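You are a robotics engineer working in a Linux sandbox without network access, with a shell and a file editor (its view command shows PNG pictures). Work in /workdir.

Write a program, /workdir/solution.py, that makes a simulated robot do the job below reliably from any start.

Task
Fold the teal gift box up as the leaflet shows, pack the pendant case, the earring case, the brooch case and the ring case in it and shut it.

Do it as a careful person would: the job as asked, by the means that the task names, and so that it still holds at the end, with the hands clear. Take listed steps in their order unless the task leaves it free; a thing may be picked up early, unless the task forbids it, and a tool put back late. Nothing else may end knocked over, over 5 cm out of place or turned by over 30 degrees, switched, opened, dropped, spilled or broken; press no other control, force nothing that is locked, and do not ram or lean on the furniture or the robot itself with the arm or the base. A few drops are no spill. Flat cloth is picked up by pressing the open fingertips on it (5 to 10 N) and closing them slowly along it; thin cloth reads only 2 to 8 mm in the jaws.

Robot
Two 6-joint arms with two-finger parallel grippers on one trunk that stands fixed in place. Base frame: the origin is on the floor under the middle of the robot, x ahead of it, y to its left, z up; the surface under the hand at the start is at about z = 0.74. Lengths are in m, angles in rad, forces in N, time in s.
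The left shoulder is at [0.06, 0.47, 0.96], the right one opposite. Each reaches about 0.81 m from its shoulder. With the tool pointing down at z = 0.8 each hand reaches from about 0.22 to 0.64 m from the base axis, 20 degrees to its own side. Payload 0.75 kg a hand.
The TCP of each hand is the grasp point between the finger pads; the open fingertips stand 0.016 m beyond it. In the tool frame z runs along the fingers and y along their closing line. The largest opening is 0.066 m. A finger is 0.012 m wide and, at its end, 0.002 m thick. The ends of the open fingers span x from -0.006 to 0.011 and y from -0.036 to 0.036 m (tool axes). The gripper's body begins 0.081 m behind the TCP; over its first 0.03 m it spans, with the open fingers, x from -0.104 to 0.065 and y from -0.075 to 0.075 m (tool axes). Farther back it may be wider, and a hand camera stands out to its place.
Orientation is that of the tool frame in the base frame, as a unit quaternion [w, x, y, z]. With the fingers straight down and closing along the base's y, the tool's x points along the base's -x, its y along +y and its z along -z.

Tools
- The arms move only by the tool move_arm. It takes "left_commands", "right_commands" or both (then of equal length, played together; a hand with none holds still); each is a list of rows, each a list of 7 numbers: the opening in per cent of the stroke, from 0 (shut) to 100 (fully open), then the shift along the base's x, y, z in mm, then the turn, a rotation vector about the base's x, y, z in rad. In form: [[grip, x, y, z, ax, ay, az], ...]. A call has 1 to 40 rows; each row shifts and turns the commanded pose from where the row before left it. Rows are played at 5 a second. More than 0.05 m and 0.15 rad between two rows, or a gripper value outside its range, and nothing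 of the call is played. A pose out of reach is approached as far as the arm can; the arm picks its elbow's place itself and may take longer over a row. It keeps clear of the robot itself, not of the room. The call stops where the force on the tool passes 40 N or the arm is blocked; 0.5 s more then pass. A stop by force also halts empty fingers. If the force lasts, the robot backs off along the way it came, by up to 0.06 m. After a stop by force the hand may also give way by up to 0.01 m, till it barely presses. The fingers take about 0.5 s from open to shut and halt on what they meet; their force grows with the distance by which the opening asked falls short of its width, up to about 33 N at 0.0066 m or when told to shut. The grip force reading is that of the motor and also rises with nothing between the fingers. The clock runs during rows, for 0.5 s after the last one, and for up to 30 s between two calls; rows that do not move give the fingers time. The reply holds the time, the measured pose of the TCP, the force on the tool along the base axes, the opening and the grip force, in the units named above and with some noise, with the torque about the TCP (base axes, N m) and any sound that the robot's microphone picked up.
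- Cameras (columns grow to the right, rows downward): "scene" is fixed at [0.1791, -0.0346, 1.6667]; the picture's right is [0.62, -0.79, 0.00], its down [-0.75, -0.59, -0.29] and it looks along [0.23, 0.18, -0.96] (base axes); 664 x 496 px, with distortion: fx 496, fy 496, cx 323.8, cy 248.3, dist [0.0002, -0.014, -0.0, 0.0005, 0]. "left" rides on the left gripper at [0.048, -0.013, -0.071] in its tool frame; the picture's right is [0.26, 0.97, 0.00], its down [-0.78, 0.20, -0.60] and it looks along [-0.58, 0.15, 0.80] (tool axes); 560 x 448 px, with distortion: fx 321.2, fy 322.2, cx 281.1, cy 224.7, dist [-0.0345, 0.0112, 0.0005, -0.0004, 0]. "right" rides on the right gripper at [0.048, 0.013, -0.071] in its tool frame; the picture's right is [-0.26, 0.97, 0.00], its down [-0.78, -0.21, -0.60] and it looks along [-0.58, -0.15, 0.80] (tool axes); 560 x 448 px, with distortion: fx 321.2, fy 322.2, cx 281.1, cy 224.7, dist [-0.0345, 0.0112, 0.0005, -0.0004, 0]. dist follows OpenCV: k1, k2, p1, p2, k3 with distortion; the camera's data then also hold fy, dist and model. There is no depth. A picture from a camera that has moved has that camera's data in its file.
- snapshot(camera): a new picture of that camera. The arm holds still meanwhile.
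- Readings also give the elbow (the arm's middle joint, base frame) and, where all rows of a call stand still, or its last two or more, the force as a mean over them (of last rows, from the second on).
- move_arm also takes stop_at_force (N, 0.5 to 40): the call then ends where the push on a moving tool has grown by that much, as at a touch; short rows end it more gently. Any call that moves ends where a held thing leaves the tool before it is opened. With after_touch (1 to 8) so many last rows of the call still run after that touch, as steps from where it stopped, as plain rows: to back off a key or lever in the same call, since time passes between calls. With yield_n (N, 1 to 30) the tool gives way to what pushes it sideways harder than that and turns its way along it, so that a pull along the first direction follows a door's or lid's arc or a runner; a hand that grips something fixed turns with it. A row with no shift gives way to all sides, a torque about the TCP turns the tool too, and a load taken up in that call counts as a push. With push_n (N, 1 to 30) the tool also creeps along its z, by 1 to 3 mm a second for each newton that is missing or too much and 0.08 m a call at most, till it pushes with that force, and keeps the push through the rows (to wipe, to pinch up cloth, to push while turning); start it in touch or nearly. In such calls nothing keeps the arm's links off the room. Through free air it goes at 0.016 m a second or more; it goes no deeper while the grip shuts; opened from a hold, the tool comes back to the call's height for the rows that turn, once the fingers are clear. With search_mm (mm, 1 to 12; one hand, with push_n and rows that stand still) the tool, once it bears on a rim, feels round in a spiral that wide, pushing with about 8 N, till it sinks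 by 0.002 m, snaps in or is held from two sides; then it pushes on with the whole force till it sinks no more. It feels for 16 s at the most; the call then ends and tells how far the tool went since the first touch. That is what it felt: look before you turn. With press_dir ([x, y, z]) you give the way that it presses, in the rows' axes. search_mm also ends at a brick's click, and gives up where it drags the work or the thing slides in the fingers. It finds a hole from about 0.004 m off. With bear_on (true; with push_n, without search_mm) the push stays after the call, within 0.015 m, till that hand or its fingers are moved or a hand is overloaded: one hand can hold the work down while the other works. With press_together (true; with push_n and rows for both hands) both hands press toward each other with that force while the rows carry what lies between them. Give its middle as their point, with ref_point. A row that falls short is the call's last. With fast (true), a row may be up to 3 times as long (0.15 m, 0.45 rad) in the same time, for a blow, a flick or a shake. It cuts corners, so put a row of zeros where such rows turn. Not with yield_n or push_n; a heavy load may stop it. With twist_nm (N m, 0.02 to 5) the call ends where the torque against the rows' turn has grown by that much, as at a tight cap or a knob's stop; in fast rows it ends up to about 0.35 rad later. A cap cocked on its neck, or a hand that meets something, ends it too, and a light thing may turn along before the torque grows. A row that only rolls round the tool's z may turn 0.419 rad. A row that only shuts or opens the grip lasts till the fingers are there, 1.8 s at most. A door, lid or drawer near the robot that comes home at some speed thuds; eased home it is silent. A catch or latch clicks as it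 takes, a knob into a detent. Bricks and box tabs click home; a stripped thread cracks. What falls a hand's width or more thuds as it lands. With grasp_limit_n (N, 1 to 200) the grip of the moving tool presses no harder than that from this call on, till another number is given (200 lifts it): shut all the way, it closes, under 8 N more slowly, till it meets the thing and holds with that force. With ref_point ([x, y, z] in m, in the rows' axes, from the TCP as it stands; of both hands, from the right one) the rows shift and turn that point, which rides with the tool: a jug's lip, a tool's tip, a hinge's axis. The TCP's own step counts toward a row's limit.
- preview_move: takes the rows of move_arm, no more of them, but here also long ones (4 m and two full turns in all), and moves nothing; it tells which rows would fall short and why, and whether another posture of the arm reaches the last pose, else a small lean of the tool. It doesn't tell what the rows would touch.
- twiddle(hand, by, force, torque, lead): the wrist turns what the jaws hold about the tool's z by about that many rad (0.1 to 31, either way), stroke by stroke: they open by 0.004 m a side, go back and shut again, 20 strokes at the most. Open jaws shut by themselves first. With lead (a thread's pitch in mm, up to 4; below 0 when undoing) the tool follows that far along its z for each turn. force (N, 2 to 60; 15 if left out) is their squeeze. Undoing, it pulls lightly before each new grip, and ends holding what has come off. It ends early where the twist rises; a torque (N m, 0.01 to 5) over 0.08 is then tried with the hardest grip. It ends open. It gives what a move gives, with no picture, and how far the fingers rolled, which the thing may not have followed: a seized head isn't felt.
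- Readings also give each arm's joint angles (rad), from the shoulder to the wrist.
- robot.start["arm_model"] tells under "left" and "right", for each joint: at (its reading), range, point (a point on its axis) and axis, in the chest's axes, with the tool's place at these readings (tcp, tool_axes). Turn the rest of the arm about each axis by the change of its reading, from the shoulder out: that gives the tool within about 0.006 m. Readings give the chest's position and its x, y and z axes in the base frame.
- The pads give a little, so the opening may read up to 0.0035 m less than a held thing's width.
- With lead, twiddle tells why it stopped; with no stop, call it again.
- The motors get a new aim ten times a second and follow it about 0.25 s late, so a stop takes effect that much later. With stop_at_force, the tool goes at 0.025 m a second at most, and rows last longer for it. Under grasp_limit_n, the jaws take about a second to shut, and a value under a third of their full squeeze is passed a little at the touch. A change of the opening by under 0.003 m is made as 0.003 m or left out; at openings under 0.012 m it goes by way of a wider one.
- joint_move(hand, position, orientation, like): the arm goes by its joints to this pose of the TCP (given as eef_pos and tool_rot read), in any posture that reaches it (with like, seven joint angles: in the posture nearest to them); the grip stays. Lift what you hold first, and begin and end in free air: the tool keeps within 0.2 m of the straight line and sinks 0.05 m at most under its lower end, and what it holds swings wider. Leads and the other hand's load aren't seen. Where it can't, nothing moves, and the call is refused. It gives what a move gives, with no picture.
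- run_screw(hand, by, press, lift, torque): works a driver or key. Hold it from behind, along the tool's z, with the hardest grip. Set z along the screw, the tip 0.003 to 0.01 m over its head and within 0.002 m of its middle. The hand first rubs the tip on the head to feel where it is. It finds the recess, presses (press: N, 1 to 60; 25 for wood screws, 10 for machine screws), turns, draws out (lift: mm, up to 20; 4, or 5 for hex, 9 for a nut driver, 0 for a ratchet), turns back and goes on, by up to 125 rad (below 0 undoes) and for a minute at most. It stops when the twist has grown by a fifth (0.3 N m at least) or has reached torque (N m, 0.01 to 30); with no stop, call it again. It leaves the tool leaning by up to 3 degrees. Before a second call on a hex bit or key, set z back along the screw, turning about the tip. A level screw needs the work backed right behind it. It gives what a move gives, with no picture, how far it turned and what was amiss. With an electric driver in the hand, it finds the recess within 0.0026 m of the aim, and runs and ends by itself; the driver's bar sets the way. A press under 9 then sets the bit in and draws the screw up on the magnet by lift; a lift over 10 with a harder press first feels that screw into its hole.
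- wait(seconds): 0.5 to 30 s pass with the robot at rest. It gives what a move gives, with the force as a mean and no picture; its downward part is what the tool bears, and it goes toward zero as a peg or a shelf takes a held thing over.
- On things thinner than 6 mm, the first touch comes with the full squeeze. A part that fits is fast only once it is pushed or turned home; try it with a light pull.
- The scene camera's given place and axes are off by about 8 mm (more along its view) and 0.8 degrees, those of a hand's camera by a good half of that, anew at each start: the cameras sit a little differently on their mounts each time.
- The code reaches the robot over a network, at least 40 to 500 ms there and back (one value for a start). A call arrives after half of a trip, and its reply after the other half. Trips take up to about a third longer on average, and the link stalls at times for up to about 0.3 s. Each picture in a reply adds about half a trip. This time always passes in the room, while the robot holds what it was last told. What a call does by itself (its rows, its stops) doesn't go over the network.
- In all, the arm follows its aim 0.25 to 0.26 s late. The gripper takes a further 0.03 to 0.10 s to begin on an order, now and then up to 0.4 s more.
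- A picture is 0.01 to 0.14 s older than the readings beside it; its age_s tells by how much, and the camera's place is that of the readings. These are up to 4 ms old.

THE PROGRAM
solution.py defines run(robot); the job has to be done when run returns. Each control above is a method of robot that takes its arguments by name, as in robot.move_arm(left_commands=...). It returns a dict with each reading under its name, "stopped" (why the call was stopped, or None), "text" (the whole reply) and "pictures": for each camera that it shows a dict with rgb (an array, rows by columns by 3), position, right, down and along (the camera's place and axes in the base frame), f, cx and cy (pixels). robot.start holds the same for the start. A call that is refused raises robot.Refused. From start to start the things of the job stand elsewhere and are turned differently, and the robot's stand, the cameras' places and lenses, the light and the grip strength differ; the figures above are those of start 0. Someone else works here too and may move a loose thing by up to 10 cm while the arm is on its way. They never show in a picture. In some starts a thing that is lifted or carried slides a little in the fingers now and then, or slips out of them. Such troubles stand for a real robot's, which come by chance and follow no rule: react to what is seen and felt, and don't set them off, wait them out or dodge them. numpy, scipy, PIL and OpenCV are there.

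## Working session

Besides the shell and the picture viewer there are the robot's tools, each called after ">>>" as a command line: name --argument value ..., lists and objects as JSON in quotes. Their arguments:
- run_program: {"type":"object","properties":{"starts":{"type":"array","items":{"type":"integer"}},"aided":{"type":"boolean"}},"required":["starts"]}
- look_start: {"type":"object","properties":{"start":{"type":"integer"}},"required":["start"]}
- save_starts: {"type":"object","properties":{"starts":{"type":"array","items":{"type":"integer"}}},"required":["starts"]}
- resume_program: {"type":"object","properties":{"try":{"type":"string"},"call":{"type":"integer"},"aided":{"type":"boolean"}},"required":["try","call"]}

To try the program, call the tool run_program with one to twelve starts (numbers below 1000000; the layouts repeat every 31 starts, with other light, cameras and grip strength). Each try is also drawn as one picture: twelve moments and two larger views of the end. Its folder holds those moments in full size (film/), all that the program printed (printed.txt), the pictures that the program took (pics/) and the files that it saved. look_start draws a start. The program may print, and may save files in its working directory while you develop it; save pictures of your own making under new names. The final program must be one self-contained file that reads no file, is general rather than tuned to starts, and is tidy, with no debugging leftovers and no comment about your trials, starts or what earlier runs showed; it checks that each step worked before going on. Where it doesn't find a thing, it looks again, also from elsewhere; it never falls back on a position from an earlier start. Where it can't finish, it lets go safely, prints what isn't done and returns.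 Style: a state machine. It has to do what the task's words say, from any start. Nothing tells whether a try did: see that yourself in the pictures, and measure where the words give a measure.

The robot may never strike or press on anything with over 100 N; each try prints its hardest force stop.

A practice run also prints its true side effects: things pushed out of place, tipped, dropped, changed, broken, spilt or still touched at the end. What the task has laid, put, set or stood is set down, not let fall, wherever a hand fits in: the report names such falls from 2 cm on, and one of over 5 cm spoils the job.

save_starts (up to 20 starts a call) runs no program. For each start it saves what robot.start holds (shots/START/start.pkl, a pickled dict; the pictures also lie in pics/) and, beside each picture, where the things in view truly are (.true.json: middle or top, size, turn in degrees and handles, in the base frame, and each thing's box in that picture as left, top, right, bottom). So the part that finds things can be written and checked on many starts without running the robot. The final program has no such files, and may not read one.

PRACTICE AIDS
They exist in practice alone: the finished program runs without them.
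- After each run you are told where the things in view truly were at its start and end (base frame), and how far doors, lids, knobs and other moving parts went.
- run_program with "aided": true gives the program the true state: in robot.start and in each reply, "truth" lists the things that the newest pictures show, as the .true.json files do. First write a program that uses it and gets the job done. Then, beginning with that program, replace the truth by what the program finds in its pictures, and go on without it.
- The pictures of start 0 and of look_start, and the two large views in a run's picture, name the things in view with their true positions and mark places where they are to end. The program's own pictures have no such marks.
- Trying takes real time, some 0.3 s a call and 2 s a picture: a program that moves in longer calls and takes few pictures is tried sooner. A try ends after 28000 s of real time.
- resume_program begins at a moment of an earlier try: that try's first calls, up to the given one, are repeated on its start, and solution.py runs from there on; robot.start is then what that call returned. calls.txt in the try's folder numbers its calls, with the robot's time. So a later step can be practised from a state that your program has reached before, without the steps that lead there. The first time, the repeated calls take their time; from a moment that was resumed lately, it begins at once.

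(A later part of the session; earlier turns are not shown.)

```bash
cd /workdir && cat src/c_motion.py
```

```text
# ---------------------------------------------------------------- moving and looking

class Trouble(Exception):
    """Something went wrong that the current step cannot put right."""


def tool_pose(point, along, across, at=TIP):
    """The pose that puts the tool's point `at` here, fingers along one direction and closing along another."""
    z = unit(along)
    y = unit(np.asarray(across, float) - z * (z @ across))
    rot = np.c_[np.cross(y, z), y, z]
    return frame(rot, np.asarray(point, float) - rot @ at)


def lean_and_spin(pose):
    """An orientation as a spin about the vertical from DOWN, and then a lean (a rotation vector)."""
    axis = np.cross(-EZ, pose[:3, 2])
    lean = axis / max(np.linalg.norm(axis), 1e-9) * np.arccos(np.clip(-pose[2, 2], -1, 1))
    spun = turn(-lean) @ pose[:3, :3] @ DOWN
    return lean, np.arctan2(spun[1, 0], spun[0, 0])


NO_PUSH = np.zeros(3)
Key = namedtuple("Key", "pose opening push angles", defaults=(NO_PUSH, None))


class Hand:
    """One arm: its readings, and the lead its command needs to overcome the joints' sag and friction."""

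    PLAY = np.array([2.5, 10.0, 7.0, 3.0, 5.0, 4.0]) * 1e-3
    STIFFNESS = np.array([175.0, 320.0, 480.0, 80.0, 200.0, 50.0])

    def __init__(self, side, chain):
        self.side, self.chain = side, chain
        self.q = self.goal = self.command = self.force = None
        self.width = self.opening = STROKE
        self.heading, self.push = np.zeros(6), NO_PUSH
        self.trims = np.zeros((2, 6))

    def read(self, reply):
        w, x, y, z = reply[self.side + "_tool_rot"]
        q = self.chain.joints(frame(Rotation.from_quat([x, y, z, w]).as_matrix(), reply[self.side + "_eef_pos"]))
        rounded = np.delete(reply[self.side + "_joint angles"], 2)
        self.q = q if abs(q - rounded).max() < 0.01 else rounded
        self.width, self.force = reply[self.side + "_gripper_width"], np.array(reply[self.side + "_ft_force"])

    def lead(self):
        load = self.chain.weight_torques(self.goal)[0] * 1e-3
        sag = np.array([0, -3e-3 - 2.8 * load, -5.5e-3, 0, 0, 0])
        trim = self.trims[0] + (self.heading + 1) / 2 * (self.trims[1] - self.trims[0])
        tool, axes, points = self.chain.links(self.goal)
        bent = np.cross(axes, carry(tool, TIP) - points) @ self.push / self.STIFFNESS
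        return sag + self.heading * (self.PLAY + (0, 1.3 * load, 0, 0, 0, 0)) + trim + bent

    def row(self, goal, opening, push=NO_PUSH):
        """The row of move_arm that takes the joints to this goal, the fingertips pushing with this force."""
        self.heading = np.clip(self.heading + (goal - self.goal) / 0.002, -1, 1)
        self.goal, self.opening, self.push, before = goal, opening, push, self.command
        self.command = self.chain.pose(goal + self.lead())
        return np.r_[np.clip(100 * opening / STROKE, 0, 100), (self.command - before)[:3, 3] / MM,
                     rotvec_of(self.command[:3, :3] @ before[:3, :3].T)]

    def learn(self):
        """After a free move: put the miss of each joint down to its friction, and head for the goal."""
        miss = self.goal - self.q
        for way, trim in zip((-1, 1), self.trims):
            trim += np.where(self.heading * way > 0.9, np.clip(miss, -0.012, 0.012), 0)
        self.trims = np.clip(self.trims, -0.025, 0.025)
        self.heading = np.where(abs(miss) > 0.0008, np.sign(miss), self.heading)


class Rig:
    """Both arms and the cameras. Poses here are true ones, as far as the belief knows the arms' errors."""

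    ROW_SHIFT, ROW_TURN = 0.025, 0.095

    def __init__(self, robot):
        self.robot, self.belief, self.room = robot, Belief(), Room()
        self.hands = {side: Hand(side, chain) for side, chain in self.belief.chains.items()}
        self.sounds = ""
        self.read(robot.start)

    def read(self, reply):
        self.sounds += str(reply.get("heard") or "")
        for hand in self.hands.values():
            hand.read(reply)

    def pose(self, side):
        return self.belief.tool(side, self.hands[side].q)

    def aim(self, side):
        return self.belief.tool(side, self.hands[side].goal)

    def solve(self, side, pose):
        return self.hands[side].chain.joints(pose, self.belief[side])

    def anchor(self, side):
        """Make the arm's command known, by sending it to where it is."""
        hand = self.hands[side]
        hand.goal, hand.heading, hand.push = hand.q, np.zeros(6), NO_PUSH
        hand.command = hand.chain.pose(hand.goal + hand.lead())
        x, y, z, w = Rotation.from_matrix(hand.command[:3, :3]).as_quat().tolist()
        self.read(self.robot.joint_move(hand=side, position=hand.command[:3, 3].tolist(), orientation=[w, x, y, z],
                                        like=np.insert(hand.q, 2, 0).tolist()))

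    def play(self, tracks, **options):
        """Play lists of (joints, opening, push), one entry a row. Returns why it was stopped, if it was."""
        tracks = {side: track for side, track in tracks.items() if track}
        length = max(map(len, tracks.values()), default=0)
        if not length:
            return None
        rows = np.reshape([[self.hands[side].row(*track[min(i, len(track) - 1)]) for side, track in tracks.items()]
                           for i in range(length)], (length, len(tracks), 7))
        shifts, turns = (np.linalg.norm(part, axis=2).max(axis=1) for part in (rows[..., 1:4], rows[..., 4:]))
        parts = np.maximum(shifts // 48, turns // 0.145).astype(int) + 1
        rows[..., 1:] /= parts[:, None, None]
        rows = np.repeat(rows, parts, axis=0)
        for first in range(0, len(rows), 40):
            reply = self.robot.move_arm(**{side + "_commands": rows[first:first + 40, i].tolist()
                                           for i, side in enumerate(tracks)}, **options)
            self.read(reply)
            if reply["stopped"] or "out of reach" in reply["text"]:
                for side in tracks:
                    self.anchor(side)
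                return reply["stopped"] or "out of reach"
        return None

    def track(self, side, waypoints, speed=0.12, start=None):
        """Rows along straight lines through poses or keys."""
        hand, step, rows = self.hands[side], min(0.2 * speed, self.ROW_SHIFT), []
        last = start or Key(self.aim(side), hand.opening, hand.push)
        for waypoint in waypoints:
            key = waypoint if isinstance(waypoint, Key) else Key(waypoint, last.opening)
            distance, angle = gap(last.pose, key.pose)
            count = int(np.ceil(max(distance / step, angle / min(8 * step, self.ROW_TURN), key.opening != last.opening,
                                    np.linalg.norm(key.push - last.push) / 3) - 1e-3))
            for share in np.arange(1, count + 1) / max(count, 1):
                q = self.solve(side, between(last.pose, key.pose, share))
                if hand.chain.room(q) < -0.1:
                    raise Trouble(f"the {side} hand cannot reach {key.pose[:3, 3].round(3)}")
                rows.append((q, last.opening + share * (key.opening - last.opening),
                             last.push + share * (key.push - last.push)))
            last = key
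        return rows

    def move_both(self, waypoints, speed):
        """Take each hand through its waypoints, so that they start and arrive together."""
        tracks = {side: self.track(side, points, speed) for side, points in waypoints.items()}
        length = max(1, *map(len, tracks.values()))
        for side, track in tracks.items():
            hand = self.hands[side]
            rows = np.array([np.r_[row] for row in [(hand.goal, hand.opening, hand.push)] + track])
            at = np.linspace(0, len(track), length + 1)[1:]
            rows = np.array([np.interp(at, np.arange(len(rows)), column) for column in rows.T]).T
            tracks[side] = [(row[:6], row[6], row[7:]) for row in rows]
        return self.play(tracks)

    def move(self, side, *waypoints, speed=0.12, **options):
        return self.play({side: self.track(side, waypoints, speed)}, **options)

    def glide(self, side, start, end):
        """Joints along a straight line between two poses, the hand spinning the way that its wrist allows."""
        (lean_a, spin_a), (lean_b, spin_b) = lean_and_spin(start), lean_and_spin(end)
        for spin in sorted(wrap(spin_b - spin_a) + np.array([0, -2, 2]) * np.pi, key=abs):
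            angle = np.hypot(spin, np.linalg.norm(lean_b - lean_a))
            count = int(max(gap(start, end)[0] / self.ROW_SHIFT, angle / self.ROW_TURN)) + 1
            path = [self.solve(side, frame(turn(lean_a + share * (lean_b - lean_a)) @ turn((spin_a + share * spin) * EZ)
                                           @ DOWN, start[:3, 3] + share * (end - start)[:3, 3]))
                    for share in np.linspace(0, 1, count + 1)]
            if min(map(self.hands[side].chain.room, path)) > -0.1 and abs(np.diff(path, axis=0)).max() < 0.6:
                return path[1:]
        return None

    def within_reach(self, side, pose):
        """The pose, drawn toward the shoulder if the arm would be stretched for it."""
        chain = self.hands[side].chain
        out = pose[:3, 3] - chain.HAND * pose[:3, 2] - chain.shoulder
        share = np.sqrt(max(chain.REACH ** 2 - out[2] ** 2, 0.01)) / np.hypot(*out[:2])
        return shifted(pose, min(share - 1, 0) * out * (1, 1, 0))

    def back_off(self, side, distance, opening=None):
        """Take any push off the fingers and draw them back along their own line."""
        pose, opening = self.aim(side), self.hands[side].opening if opening is None else opening
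        self.move(side, Key(pose, opening), self.within_reach(side, shifted(pose, -distance * pose[:3, 2])))

    def crossing(self, side, start, end, margin):
        """Two poses over these, so high that the hand passes over all that lies between them."""
        way = np.linspace(start[:3, 3], end[:3, 3], 20)
        card = carry(self.belief.box(), card_points(self.belief.angles()))
        top = max(card[cdist(card[:, :2], way[:, :2]).min(axis=1) < 0.1, 2].max(initial=0),
                  TABLE_Z + max(0.042, self.room.at(self.room.heights, way).max()))
        droop = max(pose[2, 3] - hand_corners(pose, STROKE)[:, 2].min() for pose in (start, end))
        return [self.within_reach(side, shifted(pose, max(0, top + droop + margin - pose[2, 3]) * EZ))
                for pose in (start, end)]

    def route(self, side, pose, opening=None, margin=0.025):
        """Rows that rise, cross over, keeping away from the other hand, and come down to a pose."""
        hand, other = self.hands[side], self.hands[OTHER[side]]
        opening = hand.opening if opening is None else opening
        start, end = self.crossing(side, self.aim(side), pose, margin)
        middle, balls = between(start, end, 0.5), hand_balls(self.aim(other.side), other.opening)
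        away = unit((hand_balls(middle, 0)[:, :3] - balls[:, :3]).mean(axis=0) * (1, 1, 0)) + 0.4 * EZ
        easy = hand.chain.pose(np.array([hand.goal[0], 0.2, 1.5, 0, np.pi - 1.7, 0]))
        ways = [[]] + [[self.within_reach(side, shifted(p, out * away)) for p in (start, end)] for out in (0.05, 0.1)]
        found = []
        for stops in ways + [[easy]]:
            legs = [self.glide(side, a, b) for a, b in zip([start] + stops, stops + [end])]
            if None not in legs:
                path = sum(legs, [])
                found.append((min(balls_apart(hand_balls(self.belief.tool(side, q), opening), balls) for q in path), path))
                if found[-1][0] > 0.005:
                    break
        if not found:
            raise Trouble(f"the {side} hand finds no way to {pose[:3, 3].round(3)}")
        return (self.track(side, [start]) + [(q, opening) for q in max(found, key=lambda way: way[0])[1]]
                + self.track(side, [pose], start=Key(end, opening)))

    def travel(self, side, pose, opening=None, **way):
        stopped = self.play({side: self.route(side, pose, opening, **way)})
        if stopped:
            raise Trouble(f"the {side} arm was stopped on its way: {stopped}")

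    def settle(self, side, tolerance=0.7 * MM, tries=3):
        """In free air: correct what friction has left between the tool and its aim."""
        hand = self.hands[side]
        for _ in range(tries):
            if gap(self.pose(side), self.aim(side))[0] < tolerance:
                break
            hand.learn()
            self.play({side: [(hand.goal, hand.opening)]})

    def grip(self, side, opening, **options):
        """Move the fingers alone. Returns the width they come to."""
        hand = self.hands[side]
        self.play({side: [(hand.goal, opening, hand.push)]}, **options)
        return hand.width

    def wait(self, seconds):
        self.read(self.robot.wait(seconds=seconds))

    def picture(self, camera, reply=None):
        reply = reply or self.robot.snapshot(camera=camera)
        return Picture(camera, reply["pictures"][camera], {side: hand.q for side, hand in self.hands.items()},
                       {side: hand.width for side, hand in self.hands.items()})
```

```bash
cd /workdir && cat src/d_plan.py src/e_strokes.py
```

```text
# ---------------------------------------------------------------- room for the hands and the box

class Hull:
    """A convex piece of the hand as half-spaces, with points along its edges."""

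    def __init__(self, corners):
        hull = ConvexHull(corners)
        planes = np.unique(hull.equations.round(6), axis=0)
        self.normals, self.offsets = planes[:, :3], -planes[:, 3]
        on = abs(corners @ self.normals.T - self.offsets) < 1e-5
        self.points = np.concatenate([
            np.linspace(corners[i], corners[j], int(np.linalg.norm(corners[i] - corners[j]) / (2 * MM)) + 2)
            for i, j in combinations(hull.vertices, 2) if (on[i] & on[j]).sum() >= 2])

    def distance(self, points):
        return (points @ self.normals.T - self.offsets).max(axis=-1)


FINGERS = {s: Hull(finger_hull(s, 0.0)) for s in (1, -1)}
PALM_HULLS = [Hull(part) for part in PALM]
# The hand as balls (x, y, z, radius); those of the fingers move apart with them.
PALM_BALLS = np.array([(0, y, -92, 40) for y in (-50, 0, 50)] + [(0, 0, z, 42) for z in (-140, -190)]
                      + [(-78, 0, -107, 40), (46, 0, -82, 32)]) * MM
FINGER_BALLS = np.array([(4, 2, 6, 11), (2, 7, -14, 18), (0, 14, -45, 27)]) * MM
BODY_X, BODY_Z = 0.188, 0.855              # the robot's own platform reaches this far and this high
SIDES = ("left", "right")
OTHER = {"left": "right", "right": "left"}


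def finger_points(finger, opening):
    return FINGERS[finger].points + finger * opening / 2 * EY


def hand_balls(pose, opening):
    balls = np.concatenate([PALM_BALLS] + [(FINGER_BALLS + (0, opening / 2, 0, 0)) * (1, s, 1, 1) for s in (1, -1)])
    return np.c_[carry(pose, balls[:, :3]), balls[:, 3]]


def balls_apart(a, b):
    """The least gap between two sets of balls; b may be a stack of such sets."""
    gaps = cdist(a[:, :3], b.reshape(-1, 4)[:, :3]) - a[:, 3:] - b.reshape(-1, 4)[:, 3]
    return gaps.min(axis=0).reshape(b.shape[:-1]).min(axis=-1)


def hand_corners(pose, opening):
    return carry(pose, np.concatenate(PALM + [finger_hull(s, opening)[:8] for s in (1, -1)]))


def card_points(angles, panels=PANELS):
    """Points all over these panels, in the box frame."""
    frames = panel_frames(np.eye(4), angles)
    return np.concatenate([np.empty((0, 3))] + [carry(frames[s.panel], s.cloud) for s in SOLIDS if s.panel in panels])


def clearance(pose, opening, for_palm, for_fingers):
    """The least gap from a hand's palm to one set of points on the card and from its fingers to another."""
    palm, fingers = (carry(inverse(pose), points) for points in (for_palm, for_fingers))
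    palm, fingers = palm[palm[:, 2] < -0.05], fingers[(abs(fingers) < 0.08).all(axis=1)]
    gaps = [hull.distance(palm) for hull in PALM_HULLS]
    gaps += [hull.distance(fingers - s * opening / 2 * EY) for s, hull in FINGERS.items()]
    return np.concatenate(gaps).min(initial=0.02) - CARD / 2


class Room:
    """Which of the table is bare, and how high the things on the rest of it may be."""

    CELL, CORNER, SHAPE = 5 * MM, np.array([0.0, -0.7]), (190, 300)
    TALL, BESIDE, LOW = 0.13, 0.05, 0.022
    NEAR_EDGE, FAR = 0.27, 0.6

    def __init__(self):
        self.cells = np.c_[np.indices(self.SHAPE).reshape(2, -1).T * self.CELL + self.CORNER,
                           np.full(np.prod(self.SHAPE), TABLE_Z)]
        self.bare = np.zeros(len(self.cells), bool)
        self.cases = {}                        # where each case was last seen outside the box
        self.measure()

    def see(self, belief, picture):
        """Any picture can show that the table is bare; only the one from above, that something stands on it."""
        pose = belief.camera(picture)
        pixels, depth = picture.pixels(pose, self.cells)
        seen = (depth > 0.05) & picture.inside(pixels) & ~picture.at(belief.hidden(picture, pose, 6), pixels)
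        seen &= ~picture.at(picture.is_teal, pixels)
        colour = np.log(picture.at(picture.rgb, pixels) + 4)
        tint = colour[:, ::2] - colour[:, 1:2]
        card = carry(belief.box(), card_points(belief.angles()))
        near_card = cKDTree(card).query(self.cells, distance_upper_bound=0.05)[0]
        wood = seen & (near_card > 0.015) & (near_card < 0.05) & (tint[:, 0] - tint[:, 1] > 0.3)
        if wood.sum() > 50:
            table = np.linalg.norm(tint - np.median(tint[wood], axis=0), axis=1) < 0.2
            self.bare |= seen & table
            if picture.camera == "scene":
                self.bare &= ~seen | table | (colour.max(axis=1) < np.median(colour[wood, 0]) - 0.6)
        self.bare |= near_card < 9 * MM
        self.measure()

    def measure(self):
        taken = ~self.bare & (self.cells[:, 0] > self.NEAR_EDGE)
        taken = cv2.morphologyEx(taken.reshape(self.SHAPE).astype(np.uint8), cv2.MORPH_OPEN, np.ones((4, 4), np.uint8))
        heights = np.where(self.cells[:, 0] > self.FAR, self.TALL, self.BESIDE)
        for place in self.cases.values():
            heights[np.linalg.norm(self.cells[:, :2] - place[:2], axis=1) < 0.11] = self.LOW
        self.heights = cv2.dilate(taken * heights.reshape(self.SHAPE), np.ones((5, 5), np.uint8))
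        outside, inside = (cv2.distanceTransform(mask, cv2.DIST_L2, 5) for mask in (1 - taken, taken))
        self.distances = (outside - inside) * self.CELL

    def at(self, grid, points):
        index = np.round((points[..., :2] - self.CORNER) / self.CELL).astype(int)
        return grid[np.clip(index[..., 0], 0, self.SHAPE[0] - 1), np.clip(index[..., 1], 0, self.SHAPE[1] - 1)]

    def hand_fits(self, corners):
        """Whether a hand with these corners (or each of many) is clear of the things around and of the robot."""
        height = self.at(self.heights, corners)
        return (((corners[..., 2] > TABLE_Z + height + 0.01) | (height == 0))
                & ((corners[..., 0] > BODY_X) | (corners[..., 2] > BODY_Z))).all(axis=-1)


# ---------------------------------------------------------------- choosing a stroke, an arm and a place
# Strokes are given in the box frame, so that they follow the box when it is seen to have moved.

class Stroke:
    """One way to do a step: make(angles) gives its keys for the creases as they are."""

    def __init__(self, make, angles, cost=0.0, sides=SIDES):
        self.make, self.cost, self.sides = make, cost, sides
        keys = make(angles)
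        self.keys = [keys[i] for i in np.unique(np.linspace(0, len(keys) - 1, 7).round().astype(int))]
        self.poses = np.array([key.pose for key in self.keys])
        self.wrists = self.poses[:, :3, 3] - Chain.HAND * self.poses[:, :3, 2]
        self.corners = np.concatenate([hand_corners(key.pose, key.opening) for key in self.keys])
        self.balls = np.concatenate([hand_balls(key.pose, key.opening) for key in self.keys])

    def is_clear(self, touched):
        """Whether the hand keeps off the table and the card; the fingers may touch the named panels."""
        rest = [name for name in PANELS if name not in touched]
        return all(hand_corners(key.pose, 0.0)[:8 * len(PALM), 2].min() > 0.015
                   and clearance(key.pose, key.opening, card_points(key.angles), card_points(key.angles, rest)) > 2 * MM
                   for key in self.keys)

    def ease(self, rig, side, boxes):
        """How well an arm can play the stroke with the box in each of these frames; -inf where it cannot."""
        chain = rig.hands[side].chain
        q = chain.joints(boxes[:, None] @ self.poses) - rig.belief[side][:6]
        room = chain.room(q).min(axis=1)
        able = (side in self.sides) & (room > 0.08) & (abs(np.diff(q, axis=1)).max(axis=(1, 2), initial=0) < 1.5)
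        able[able] = rig.room.hand_fits(spread_over(boxes[able], self.corners))
        return np.where(able, np.minimum(room, 0.4) - self.cost, -np.inf)


def pressing(spot, lean, heading, spin, angles):
    """The key at which the shut fingers stand on a spot of the box frame."""
    rot = turn(heading * EZ) @ turn(lean * EY) @ turn(spin * EZ) @ DOWN
    low = min(np.r_[finger_hull(1, 0)[:4], finger_hull(-1, 0)[:4]], key=lambda point: rot[2] @ point) if lean else TIP
    return [Key(frame(rot, spot - rot @ low), 0.0, angles=angles)]


def holds_on(spots, stages):
    """Ways to press on one of these spots (in mm) that keep clear of the card in all these stages of folding."""
    spots = np.array(list(spots)) * MM
    points = np.concatenate([card_points(angles) for angles in stages])
    points = points[points[:, 2] > spots[0, 2] + 3 * MM]
    tilts = [(0, 0)] + list(product((20, 40), range(0, 360, 30)))
    holds = [Stroke(partial(pressing, spot, lean * DEG, heading * DEG, spin * DEG), stages[0], lean / 300)
             for spot, (lean, heading), spin in product(spots, tilts, (0, 90, 180, 270))]
    return [hold for hold in holds if hold.corners[:8 * len(PALM), 2].min() > 0.015
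            and clearance(hold.poses[0], 0.0, points, points) > 4 * MM]


# A task is one step of the job: the strokes that could do it, lists of holds of which the other hand needs one each,
# and the procedure that plays them.
Task = namedtuple("Task", "name creases strokes holds perform")
Plan = namedtuple("Plan", "score task side stroke holds index", defaults=(None,) * 5)


def standing_walls(angles):
    walls = [name for name in ("left side", "right side") if 60 * DEG < angles[name] < 110 * DEG]
    return walls + ["front"] if is_latched(angles) else walls


def is_latched(angles):
    return angles["front"] > 78 * DEG and angles["top"] + angles["inner"] > 140 * DEG


class Places:
    """The places to which the box can be slid without touching anything, and the way to each."""

    STEP = np.array([0.015, 0.015, 10 * DEG])

    def __init__(self, rig):
        now, may_turn = rig.belief["place"], standing_walls(rig.belief.angles())
        counts = [np.arange(np.ceil((low - at) / step), (high - at) / step)
                  for low, high, at, step in zip((0.27, -0.05), (0.56, 0.42), now, self.STEP)]
        counts = [np.union1d(steps, [0]) for steps in counts] + [np.arange(-19, 20) if may_turn else [0]]
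        cells = np.stack(np.meshgrid(*counts, indexing="ij"), axis=-1)
        self.places, here = now + cells * self.STEP, (cells == 0).all(axis=-1)
        points = card_points(rig.belief.angles())
        rim = np.concatenate([np.linspace(a, b, int(np.linalg.norm(b - a) / 0.015) + 1, endpoint=False)
                              for hull in [points[ConvexHull(points[:, :2]).vertices]]
                              for a, b in zip(hull, np.roll(hull, -1, axis=0))])
        rim = spread_over(placed(self.places.reshape(-1, 3)), rim)
        space = np.minimum(rig.room.at(rig.room.distances, rim), rim[..., 0] - BODY_X).min(axis=1).reshape(here.shape)
        self.steps = np.where(here, 0.0, np.inf)
        for step in range(1, here.size):
            free = space >= min(0.012, space[here][0] + 3 * MM * (step - 2))
            reached = binary_dilation(np.isfinite(self.steps), np.ones((3, 3, 3))) & free & np.isinf(self.steps)
            if not reached.any():
                break
            self.steps[reached] = step
        self.cells = np.argwhere(np.isfinite(self.steps))
        self.boxes = placed(self.places[tuple(self.cells.T)])
        self.costs = 0.03 * self.steps[tuple(self.cells.T)]

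    def way(self, index):
        cell, home, way = self.cells[index], np.argwhere(self.steps == 0)[0], []
        while self.steps[tuple(cell)] > 0:
            way.insert(0, self.places[tuple(cell)])
            nearer = self.cells[(abs(self.cells - cell).max(axis=1) == 1)
                                & (self.steps[tuple(self.cells.T)] < self.steps[tuple(cell)])]
            aim = cell + (home - cell) / self.steps[tuple(cell)]
            cell = min(nearer, key=lambda near: np.linalg.norm(near - aim))
        return way


def arms_cross(left, right):
    """Whether with the wrists at these points one hand would stand in the way of the other's forearm."""
    crossed = left[..., 1] < right[..., 1] - 0.06
    for side, own, other in (("left", left, right), ("right", right, left)):
        way, apart = unit((Chain(side).shoulder - own)[..., :2]), (other - own)[..., :2]
        along = (apart * way).sum(axis=-1)
        crossed |= (along > 0) & ((apart ** 2).sum(axis=-1) - along ** 2 < 0.085 ** 2)
    return crossed


def best_plan(rig, task, boxes, costs=0.0):
    """The best arm, stroke and holds for a task, with the box in one of these frames."""
    best = Plan(-np.inf)
    if not (task.strokes and all(task.holds)):
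        return best
    balls, wrists = ([np.array([getattr(hold, part) for hold in holds]) for holds in task.holds]
                     for part in ("balls", "wrists"))
    fits = [[balls_apart(stroke.balls, group) > 0.012 for group in balls] for stroke in task.strokes]
    for side in SIDES:
        ease = np.array([stroke.ease(rig, side, boxes) for stroke in task.strokes]) - costs
        places = np.argsort(-ease.max(axis=0))[:1500]
        places = places[np.isfinite(ease.max(axis=0)[places])]
        holding = [np.array([hold.ease(rig, OTHER[side], boxes[places]) for hold in holds]) for holds in task.holds]
        for stroke, own, fit in zip(task.strokes, ease[:, places], fits):
            tables = [np.where(row[:, None], table, -np.inf) for row, table in zip(fit, holding)]
            hope = 0.6 * own + 0.4 * np.min([table.max(axis=0) for table in tables] or [own], axis=0)
            for j in np.argsort(-hope)[:200]:
                if hope[j] <= best.score:
                    break
                box, columns = boxes[places[j]], []
                for table, theirs in zip(tables, wrists):
                    pair = {side: carry(box, stroke.wrists), OTHER[side]: carry(box, theirs[:, -1:])}
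                    columns.append(np.where(arms_cross(**pair).any(axis=1), -np.inf, table[:, j]))
                score = 0.6 * own[j] + 0.4 * min([column.max() for column in columns] or [own[j]])
                if score > best.score:
                    best = Plan(score, task, side, stroke,
                                [holds[column.argmax()] for holds, column in zip(task.holds, columns)], places[j])
    return best


def plan_any(rig, makers, content):
    """A plan for one of some tasks, and the way along which to slide the box first if no plan reaches this score."""
    tasks, best = [], Plan(-np.inf)
    for make in makers:
        tasks.append(make())
        best = max(best, best_plan(rig, tasks[-1], rig.belief.box()[None]), key=lambda plan: plan.score)
        if best.score > content:
            return best, []
    places = Places(rig)
    moved = max((best_plan(rig, task, places.boxes, places.costs) for task in tasks), key=lambda plan: plan.score)
    if moved.score > best.score + 0.06:
        return moved, places.way(moved.index)
    if best.task is None:
        raise Trouble(f"no hand finds a way to {tasks[0].name}")
    return best, []


# ---------------------------------------------------------------- strokes
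# A fold frame is a crease's own: x out along the unfolded panel, y toward its inner face, z along the hinge.
# A hand in it leans outward by `lean` and along the hinge by `pitch`; `flip` turns it half round.

LENGTH = {"side": 40.1 * MM, "wing": 32.2 * MM, "flap": 31.5 * MM, "inner": 39.4 * MM, "front": 41.6 * MM,
          "lid": 124.8 * MM}
ROLL = ("front", "top", "inner")
COVER = ("back", "lid", "flap")
SQUARE = np.pi / 2
FORK = 0.03                                # the opening at which one finger works alone
OUTER, INNER = 1, -1


def length_of(crease):
    return LENGTH[crease.split()[-1]]


def fold_frame(crease, angles):
    panel = PANELS[crease]
    own = frame(np.c_[np.cross(EZ, panel.axis), EZ, panel.axis], panel.pivot)
    return panel_frames(np.eye(4), angles)[panel.parent] @ own


def edge_at(length, angle, u):
    """Where the back of a panel ends, in its fold frame."""
    return length * radial(angle) + CARD / 2 * radial(angle - SQUARE) + u * EZ


def fork(point, opening, finger, lean, pitch, flip):
    """A pose that closes across the hinge, with the outer or the inner fingertip at a point."""
    across = np.array([np.cos(lean), -np.sin(lean), 0])
    along = -np.cos(pitch) * np.array([np.sin(lean), np.cos(lean), 0]) - np.sin(pitch) * EZ
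    pose = tool_pose(point, along, flip * across, TIP + flip * finger * opening / 2 * EY)
    return shifted(pose, 5 * MM * abs(pose[1, 0]) * EY)


def behind(hinge, angle, length, overlap, u, opening, finger, lean, pitch, flip):
    """A pose in which one finger touches the back of a panel, reaching this far over its edge."""
    way = max(angle, SQUARE)
    point = hinge + edge_at(length, angle, u) - overlap * radial(way)
    pose = fork((point[0], max(point[1], 0.0), point[2]), opening, finger, lean, pitch, flip)
    spots, out = carry(pose, finger_points(flip * finger, opening)) - hinge, radial(way - SQUARE)
    past_edge = (length - spots @ radial(angle)) / max(out @ radial(angle), 1e-6)
    past_back = (spots @ radial(angle + SQUARE) + CARD / 2) / max(-out @ radial(angle + SQUARE), 1e-6)
    return shifted(pose, np.minimum(past_edge, past_back).max() * out)


def coming_to(keys, aside, height=0.025):
    """The keys, after two more that come down beside the first and then close in on it."""
    first = keys[0]._replace(pose=shifted(keys[0].pose, aside), push=NO_PUSH)
    return [first._replace(pose=shifted(first.pose, -height * first.pose[:3, 2])), first] + keys


def lift_keys(crease, u, pitch, flip, angles, end=50 * DEG, force=20.0):
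    """One finger stands on the blank, the other takes a flat panel by its edge; tilting the hand raises the edge."""
    length, base = length_of(crease), fold_frame(crease, angles)
    stand = np.array([-min(0.02, STROKE - length - 5 * MM), CARD / 2, u])

    def key(angle, spare=0.0, height=0.0, push=0.0):
        reach = edge_at(length, angle, u) + 0.5 * MM * radial(angle + SQUARE) - stand
        width = min(np.linalg.norm(reach) + spare, STROKE)
        pose = fork(stand + height * EY, width, INNER, -np.arctan2(reach[1], reach[0]), pitch, flip)
        return Key(base @ pose, width, -push * EZ, {**angles, crease: angle})

    return ([key(0, 4.5 * MM, 30 * MM), key(0, 4.5 * MM, 6 * MM), key(0, 4.5 * MM), key(0, 4.5 * MM, push=force),
             key(0, push=force)] + [key(angle, push=force) for angle in np.linspace(0, end, 7)[1:]]
            + [key(end, STROKE, push=0.7 * force), key(end, STROKE), key(end, STROKE, 30 * MM)])


def last_hinge(creases, angles):
    """The hinge of the last of some panels in a row and its angle, in the fold frame of the first."""
    hinge = (inverse(fold_frame(creases[0], angles)) @ fold_frame(creases[-1], angles))[:3, 3] * (1, 1, 0)
    return hinge, sum(angles[name] for name in creases)


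def sweep_keys(creases, end, u, lean, pitch, flip, angles):
    """The outer finger gets behind the raised edge of a row of panels and carries the first round to the end angle."""
    length, start, base, keys = length_of(creases[-1]), angles[creases[0]], fold_frame(creases[0], angles), []
    for turned in np.linspace(0, end - start, int((end - start) / (11 * DEG)) + 2):
        load = min(1, turned / (15 * DEG))
        state = {**angles, creases[0]: start + turned, **{name: angles[name] + 7 * DEG * load for name in creases[1:]}}
        hinge, angle = last_hinge(creases, state)
        pose = behind(hinge, angle, length, 0.27 * length, u, FORK, OUTER, lean, pitch, flip)
        keys.append(Key(base @ pose, FORK, base[:3, :3] @ radial(max(angle, 50 * DEG) + SQUARE) * 5 * load, state))
    return coming_to(keys, 8 * MM * base[:3, 0])


def ear_keys(ear, pitch, flip, angles, end=160 * DEG):
    """The fingers take an ear by its faces from above, and turn it about its hinge."""
    base = fold_frame(ear, angles)
    up = np.sign(base[2, 2]) * EZ
    height = carry(inverse(base), PANELS[PANELS[ear].parent].pivot) * EZ + 23 * MM * up

    def key(angle, over=0.0):
        along = -np.cos(pitch) * up - np.sin(pitch) * radial(angle)
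        pose = tool_pose(0.032 * radial(angle) + height + over * up, along, flip * radial(angle + SQUARE))
        return Key(base @ pose, 0.026, angles={**angles, ear: angle})

    return [key(angles[ear], 0.035)] + [key(angle) for angle in np.linspace(angles[ear], end, 13)]


def crimp_keys(u, pitch, flip, angles):
    """The fingers take the inner wall by its faces and bend it on its own crease, sparing that of the wall top."""
    base = fold_frame("front", angles)

    def key(stage, over=0.0):
        state = {**angles, **dict(zip(ROLL, stage))}
        hinge, angle = last_hinge(ROLL, state)
        point = hinge + (0.011 + over) * radial(angle) + u * EZ
        return Key(base @ fork(point, 0.0, OUTER, SQUARE - angle, pitch, flip), 0.026, angles=state)

    start = [angles[name] for name in ROLL]
    return [key(start, 0.045)] + [key(stage) for stage in np.linspace(start, np.array([30, 8, 88]) * DEG, 9)]


def roll_keys(u, lean, pitch, flip, angles):
    """The inner finger stands the front up, carries its top over and folds the inner wall down to the outer finger."""
    base, keys = fold_frame("front", angles), []
    start, end = np.array([angles[name] for name in ROLL]), np.array([87, 55, 122]) * DEG
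    for share in np.r_[np.linspace(0, 0.15, 4), np.linspace(0.2, 1, 13)]:
        stage = start + np.array([min(1, share / 0.2), share, share]) * (end - start)
        state = {**angles, **dict(zip(ROLL, stage))}
        hinge, angle = last_hinge(ROLL, state)
        reach, force, tilt, spare = (np.interp(share, (0, 0.2, 0.35, 1), values) for values in (
            np.array([27, 32, 32, 26]) * MM, (1, 6, 8, 8), (lean, lean, lean, 0), np.array([8, 8, 0, 0]) * MM))
        wall = edge_at(0.025, end[0], 0)[0]
        width = (wall - (hinge + edge_at(reach, angle, 0))[0]) / np.cos(tilt) + spare if share >= 0.2 else 0.048
        push = force * radial(angle + SQUARE) * (angle < np.pi, 1, 1)
        pose = behind(hinge, angle, LENGTH["inner"], LENGTH["inner"] - reach, u, width, INNER, tilt, pitch, flip)
        keys.append(Key(base @ pose, width, base[:3, :3] @ push, state))
    return coming_to(keys, 12 * MM * base[:3, 0])


def wall_keys(wall, u, pitch, flip, angles):
    """The fingers come down over a standing wall, to take it by its faces."""
    base, angle = fold_frame(wall, angles), angles[wall]
    middle = 3.4 * MM * (wall == "front") * radial(angle + SQUARE) + u * EZ
    return [Key(base @ fork(middle + (length_of(wall) + over) * radial(angle), 0.0, OUTER, SQUARE - angle, pitch, flip),
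                FORK, angles=angles) for over in (0.02, -0.02)]


def choices(make, angles, touched, **options):
    """Of the strokes for all combinations of these options, each given as {value: cost}, those that have room."""
    strokes = (Stroke(partial(make, *(value for value, _ in combination)), angles, sum(cost for _, cost in combination))
               for combination in product(*(option.items() for option in options.values())))
    return [stroke for stroke in strokes if stroke.is_clear(touched)]


def degrees(*values, best=0, cost=0.003):
    return {value * DEG: abs(value - best) * cost for value in values}


def millimetres(*values, best=0, cost=0.001):
    return {value * MM: abs(value - best) * cost for value in values}


FLIPS = {1: 0.0, -1: 0.0}


def back_keys(wing, along, lean, share, flip, angles, end=91 * DEG):
    """The fingers take a standing wing by its faces, and raise the lid and the back wall by it."""
    spot = PANELS[wing].pivot * (1, 0, 1) + along * EY + 14 * MM * np.cross(EZ, PANELS[wing].axis)

    def key(angle, over=0.0):
        state = {**angles, "back": angle}
        face = panel_frames(np.eye(4), state)[wing]
        rot = turn((lean + share * (angle - angles["back"])) * EX) @ turn(8 * DEG * PANELS[wing].axis)
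        return Key(tool_pose(carry(face, spot) + over * rot @ EZ, rot @ -EZ, flip * rot @ EX), 0.026, angles=state)

    return [key(angles["back"], 0.04)] + [key(angle) for angle in np.linspace(angles["back"], end, 10)]


def lid_keys(u, lean, pitch, flip, angles, end=66 * DEG):
    """The inner finger gets behind the lid and carries it over, till the outer one stands behind the back wall."""
    base, keys = fold_frame("back", angles), []
    width = (60 * MM * np.sin(end) + 0.5 * MM) / np.cos(lean)
    stages = np.r_[np.linspace((angles["back"], angles["lid"], 0.035), (SQUARE, 5 * DEG, 0.04), 6),
                   np.linspace((SQUARE, 15 * DEG, 0.052), (SQUARE, 35 * DEG, 0.065), 3),
                   np.linspace((SQUARE, 50 * DEG, 0.065), (SQUARE, end, 0.065), 3)]
    for back, lid, overlap in stages:
        lid = max(lid, min(angles["lid"], 50 * DEG))
        state = {**angles, "back": back, "lid": lid}
        pose = behind(*last_hinge(COVER[:2], state), LENGTH["lid"], overlap, u, width, INNER, lean, pitch, flip)
        push = radial(back + lid + SQUARE) * 0.25 / (LENGTH["lid"] - overlap)
        keys.append(Key(base @ pose, width, base[:3, :3] @ push, state))
    return coming_to(keys, 0.022 * EY)


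def lowered(key, lid, force):
    """The last of the lid's keys, tipped about its outer fingertip till the lid is at this angle."""
    tips = carry(key.pose, [TIP + s * key.opening / 2 * EY for s in (1, -1)])
    pivot = tips[tips[:, 1].argmax()]
    return Key(swing(pivot, (lid - key.angles["lid"]) * EX) @ key.pose, key.opening, force, {**key.angles, "lid": lid})


def tuck_keys(stages, u, lean, pitch, flip, angles):
    """The shut fingers, from the front, carry the flap through these angles of back wall, lid and flap."""
    base, keys = fold_frame("back", angles), []
    for stage in stages:
        state = {**angles, **dict(zip(COVER, stage))}
        hinge, angle = last_hinge(COVER, state)
        pose = behind(hinge, angle, LENGTH["flap"], 0.011, u, 0.0, OUTER, -lean, pitch, flip)
        force = np.interp(state["flap"], (angles["flap"], 105 * DEG), (1, 7))
        keys.append(Key(base @ pose, 0.0, base[:3, :3] @ radial(angle + SQUARE) * force, state))
    return keys


def rim_key(u, lean, pitch, flip, angles):
    """The shut fingers stand on the top of the front wall, leaning away from the box."""
    base = fold_frame("back", angles)
    spot = carry(inverse(base), (0, -63.5 * MM, 45.5 * MM)) + u * EZ
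    return Key(base @ fork(spot, 0.0, OUTER, -lean, pitch, flip), 0.0, angles=angles)


def front_keys(u, lean, pitch, flip, angles):
    """All that the hand at the front does while the lid is shut: it holds the rim, then folds the flap."""
    stages = np.array([(90, 67, 50), (90, 71, 108)]) * DEG
    return [rim_key(u, lean, pitch, flip, angles)] + tuck_keys(stages, u, lean, pitch, flip, angles)


def grasp_key(name, axis, pitch, flip):
    """The open fingers round a case, in its frame, closing along one of its axes."""
    across = flip * np.eye(3)[axis]
    along = turn(pitch * across) @ -EZ
    tip = (CASE_FOOT + 8 * MM) * EZ + along * (3.5 * MM - 5 * MM * abs(np.sin(pitch))) / np.cos(pitch)
    return Key(tool_pose(tip, along, across), 2 * CASES[name][axis] + 6 * MM)


def setting_keys(slot, grasp, angles):
    """The fingers bring a case down onto its place in the box."""
    return [Key(shifted(slot @ grasp.pose, height * EZ), grasp.opening, angles=angles) for height in (0.05, 0.025, 0.0)]
```

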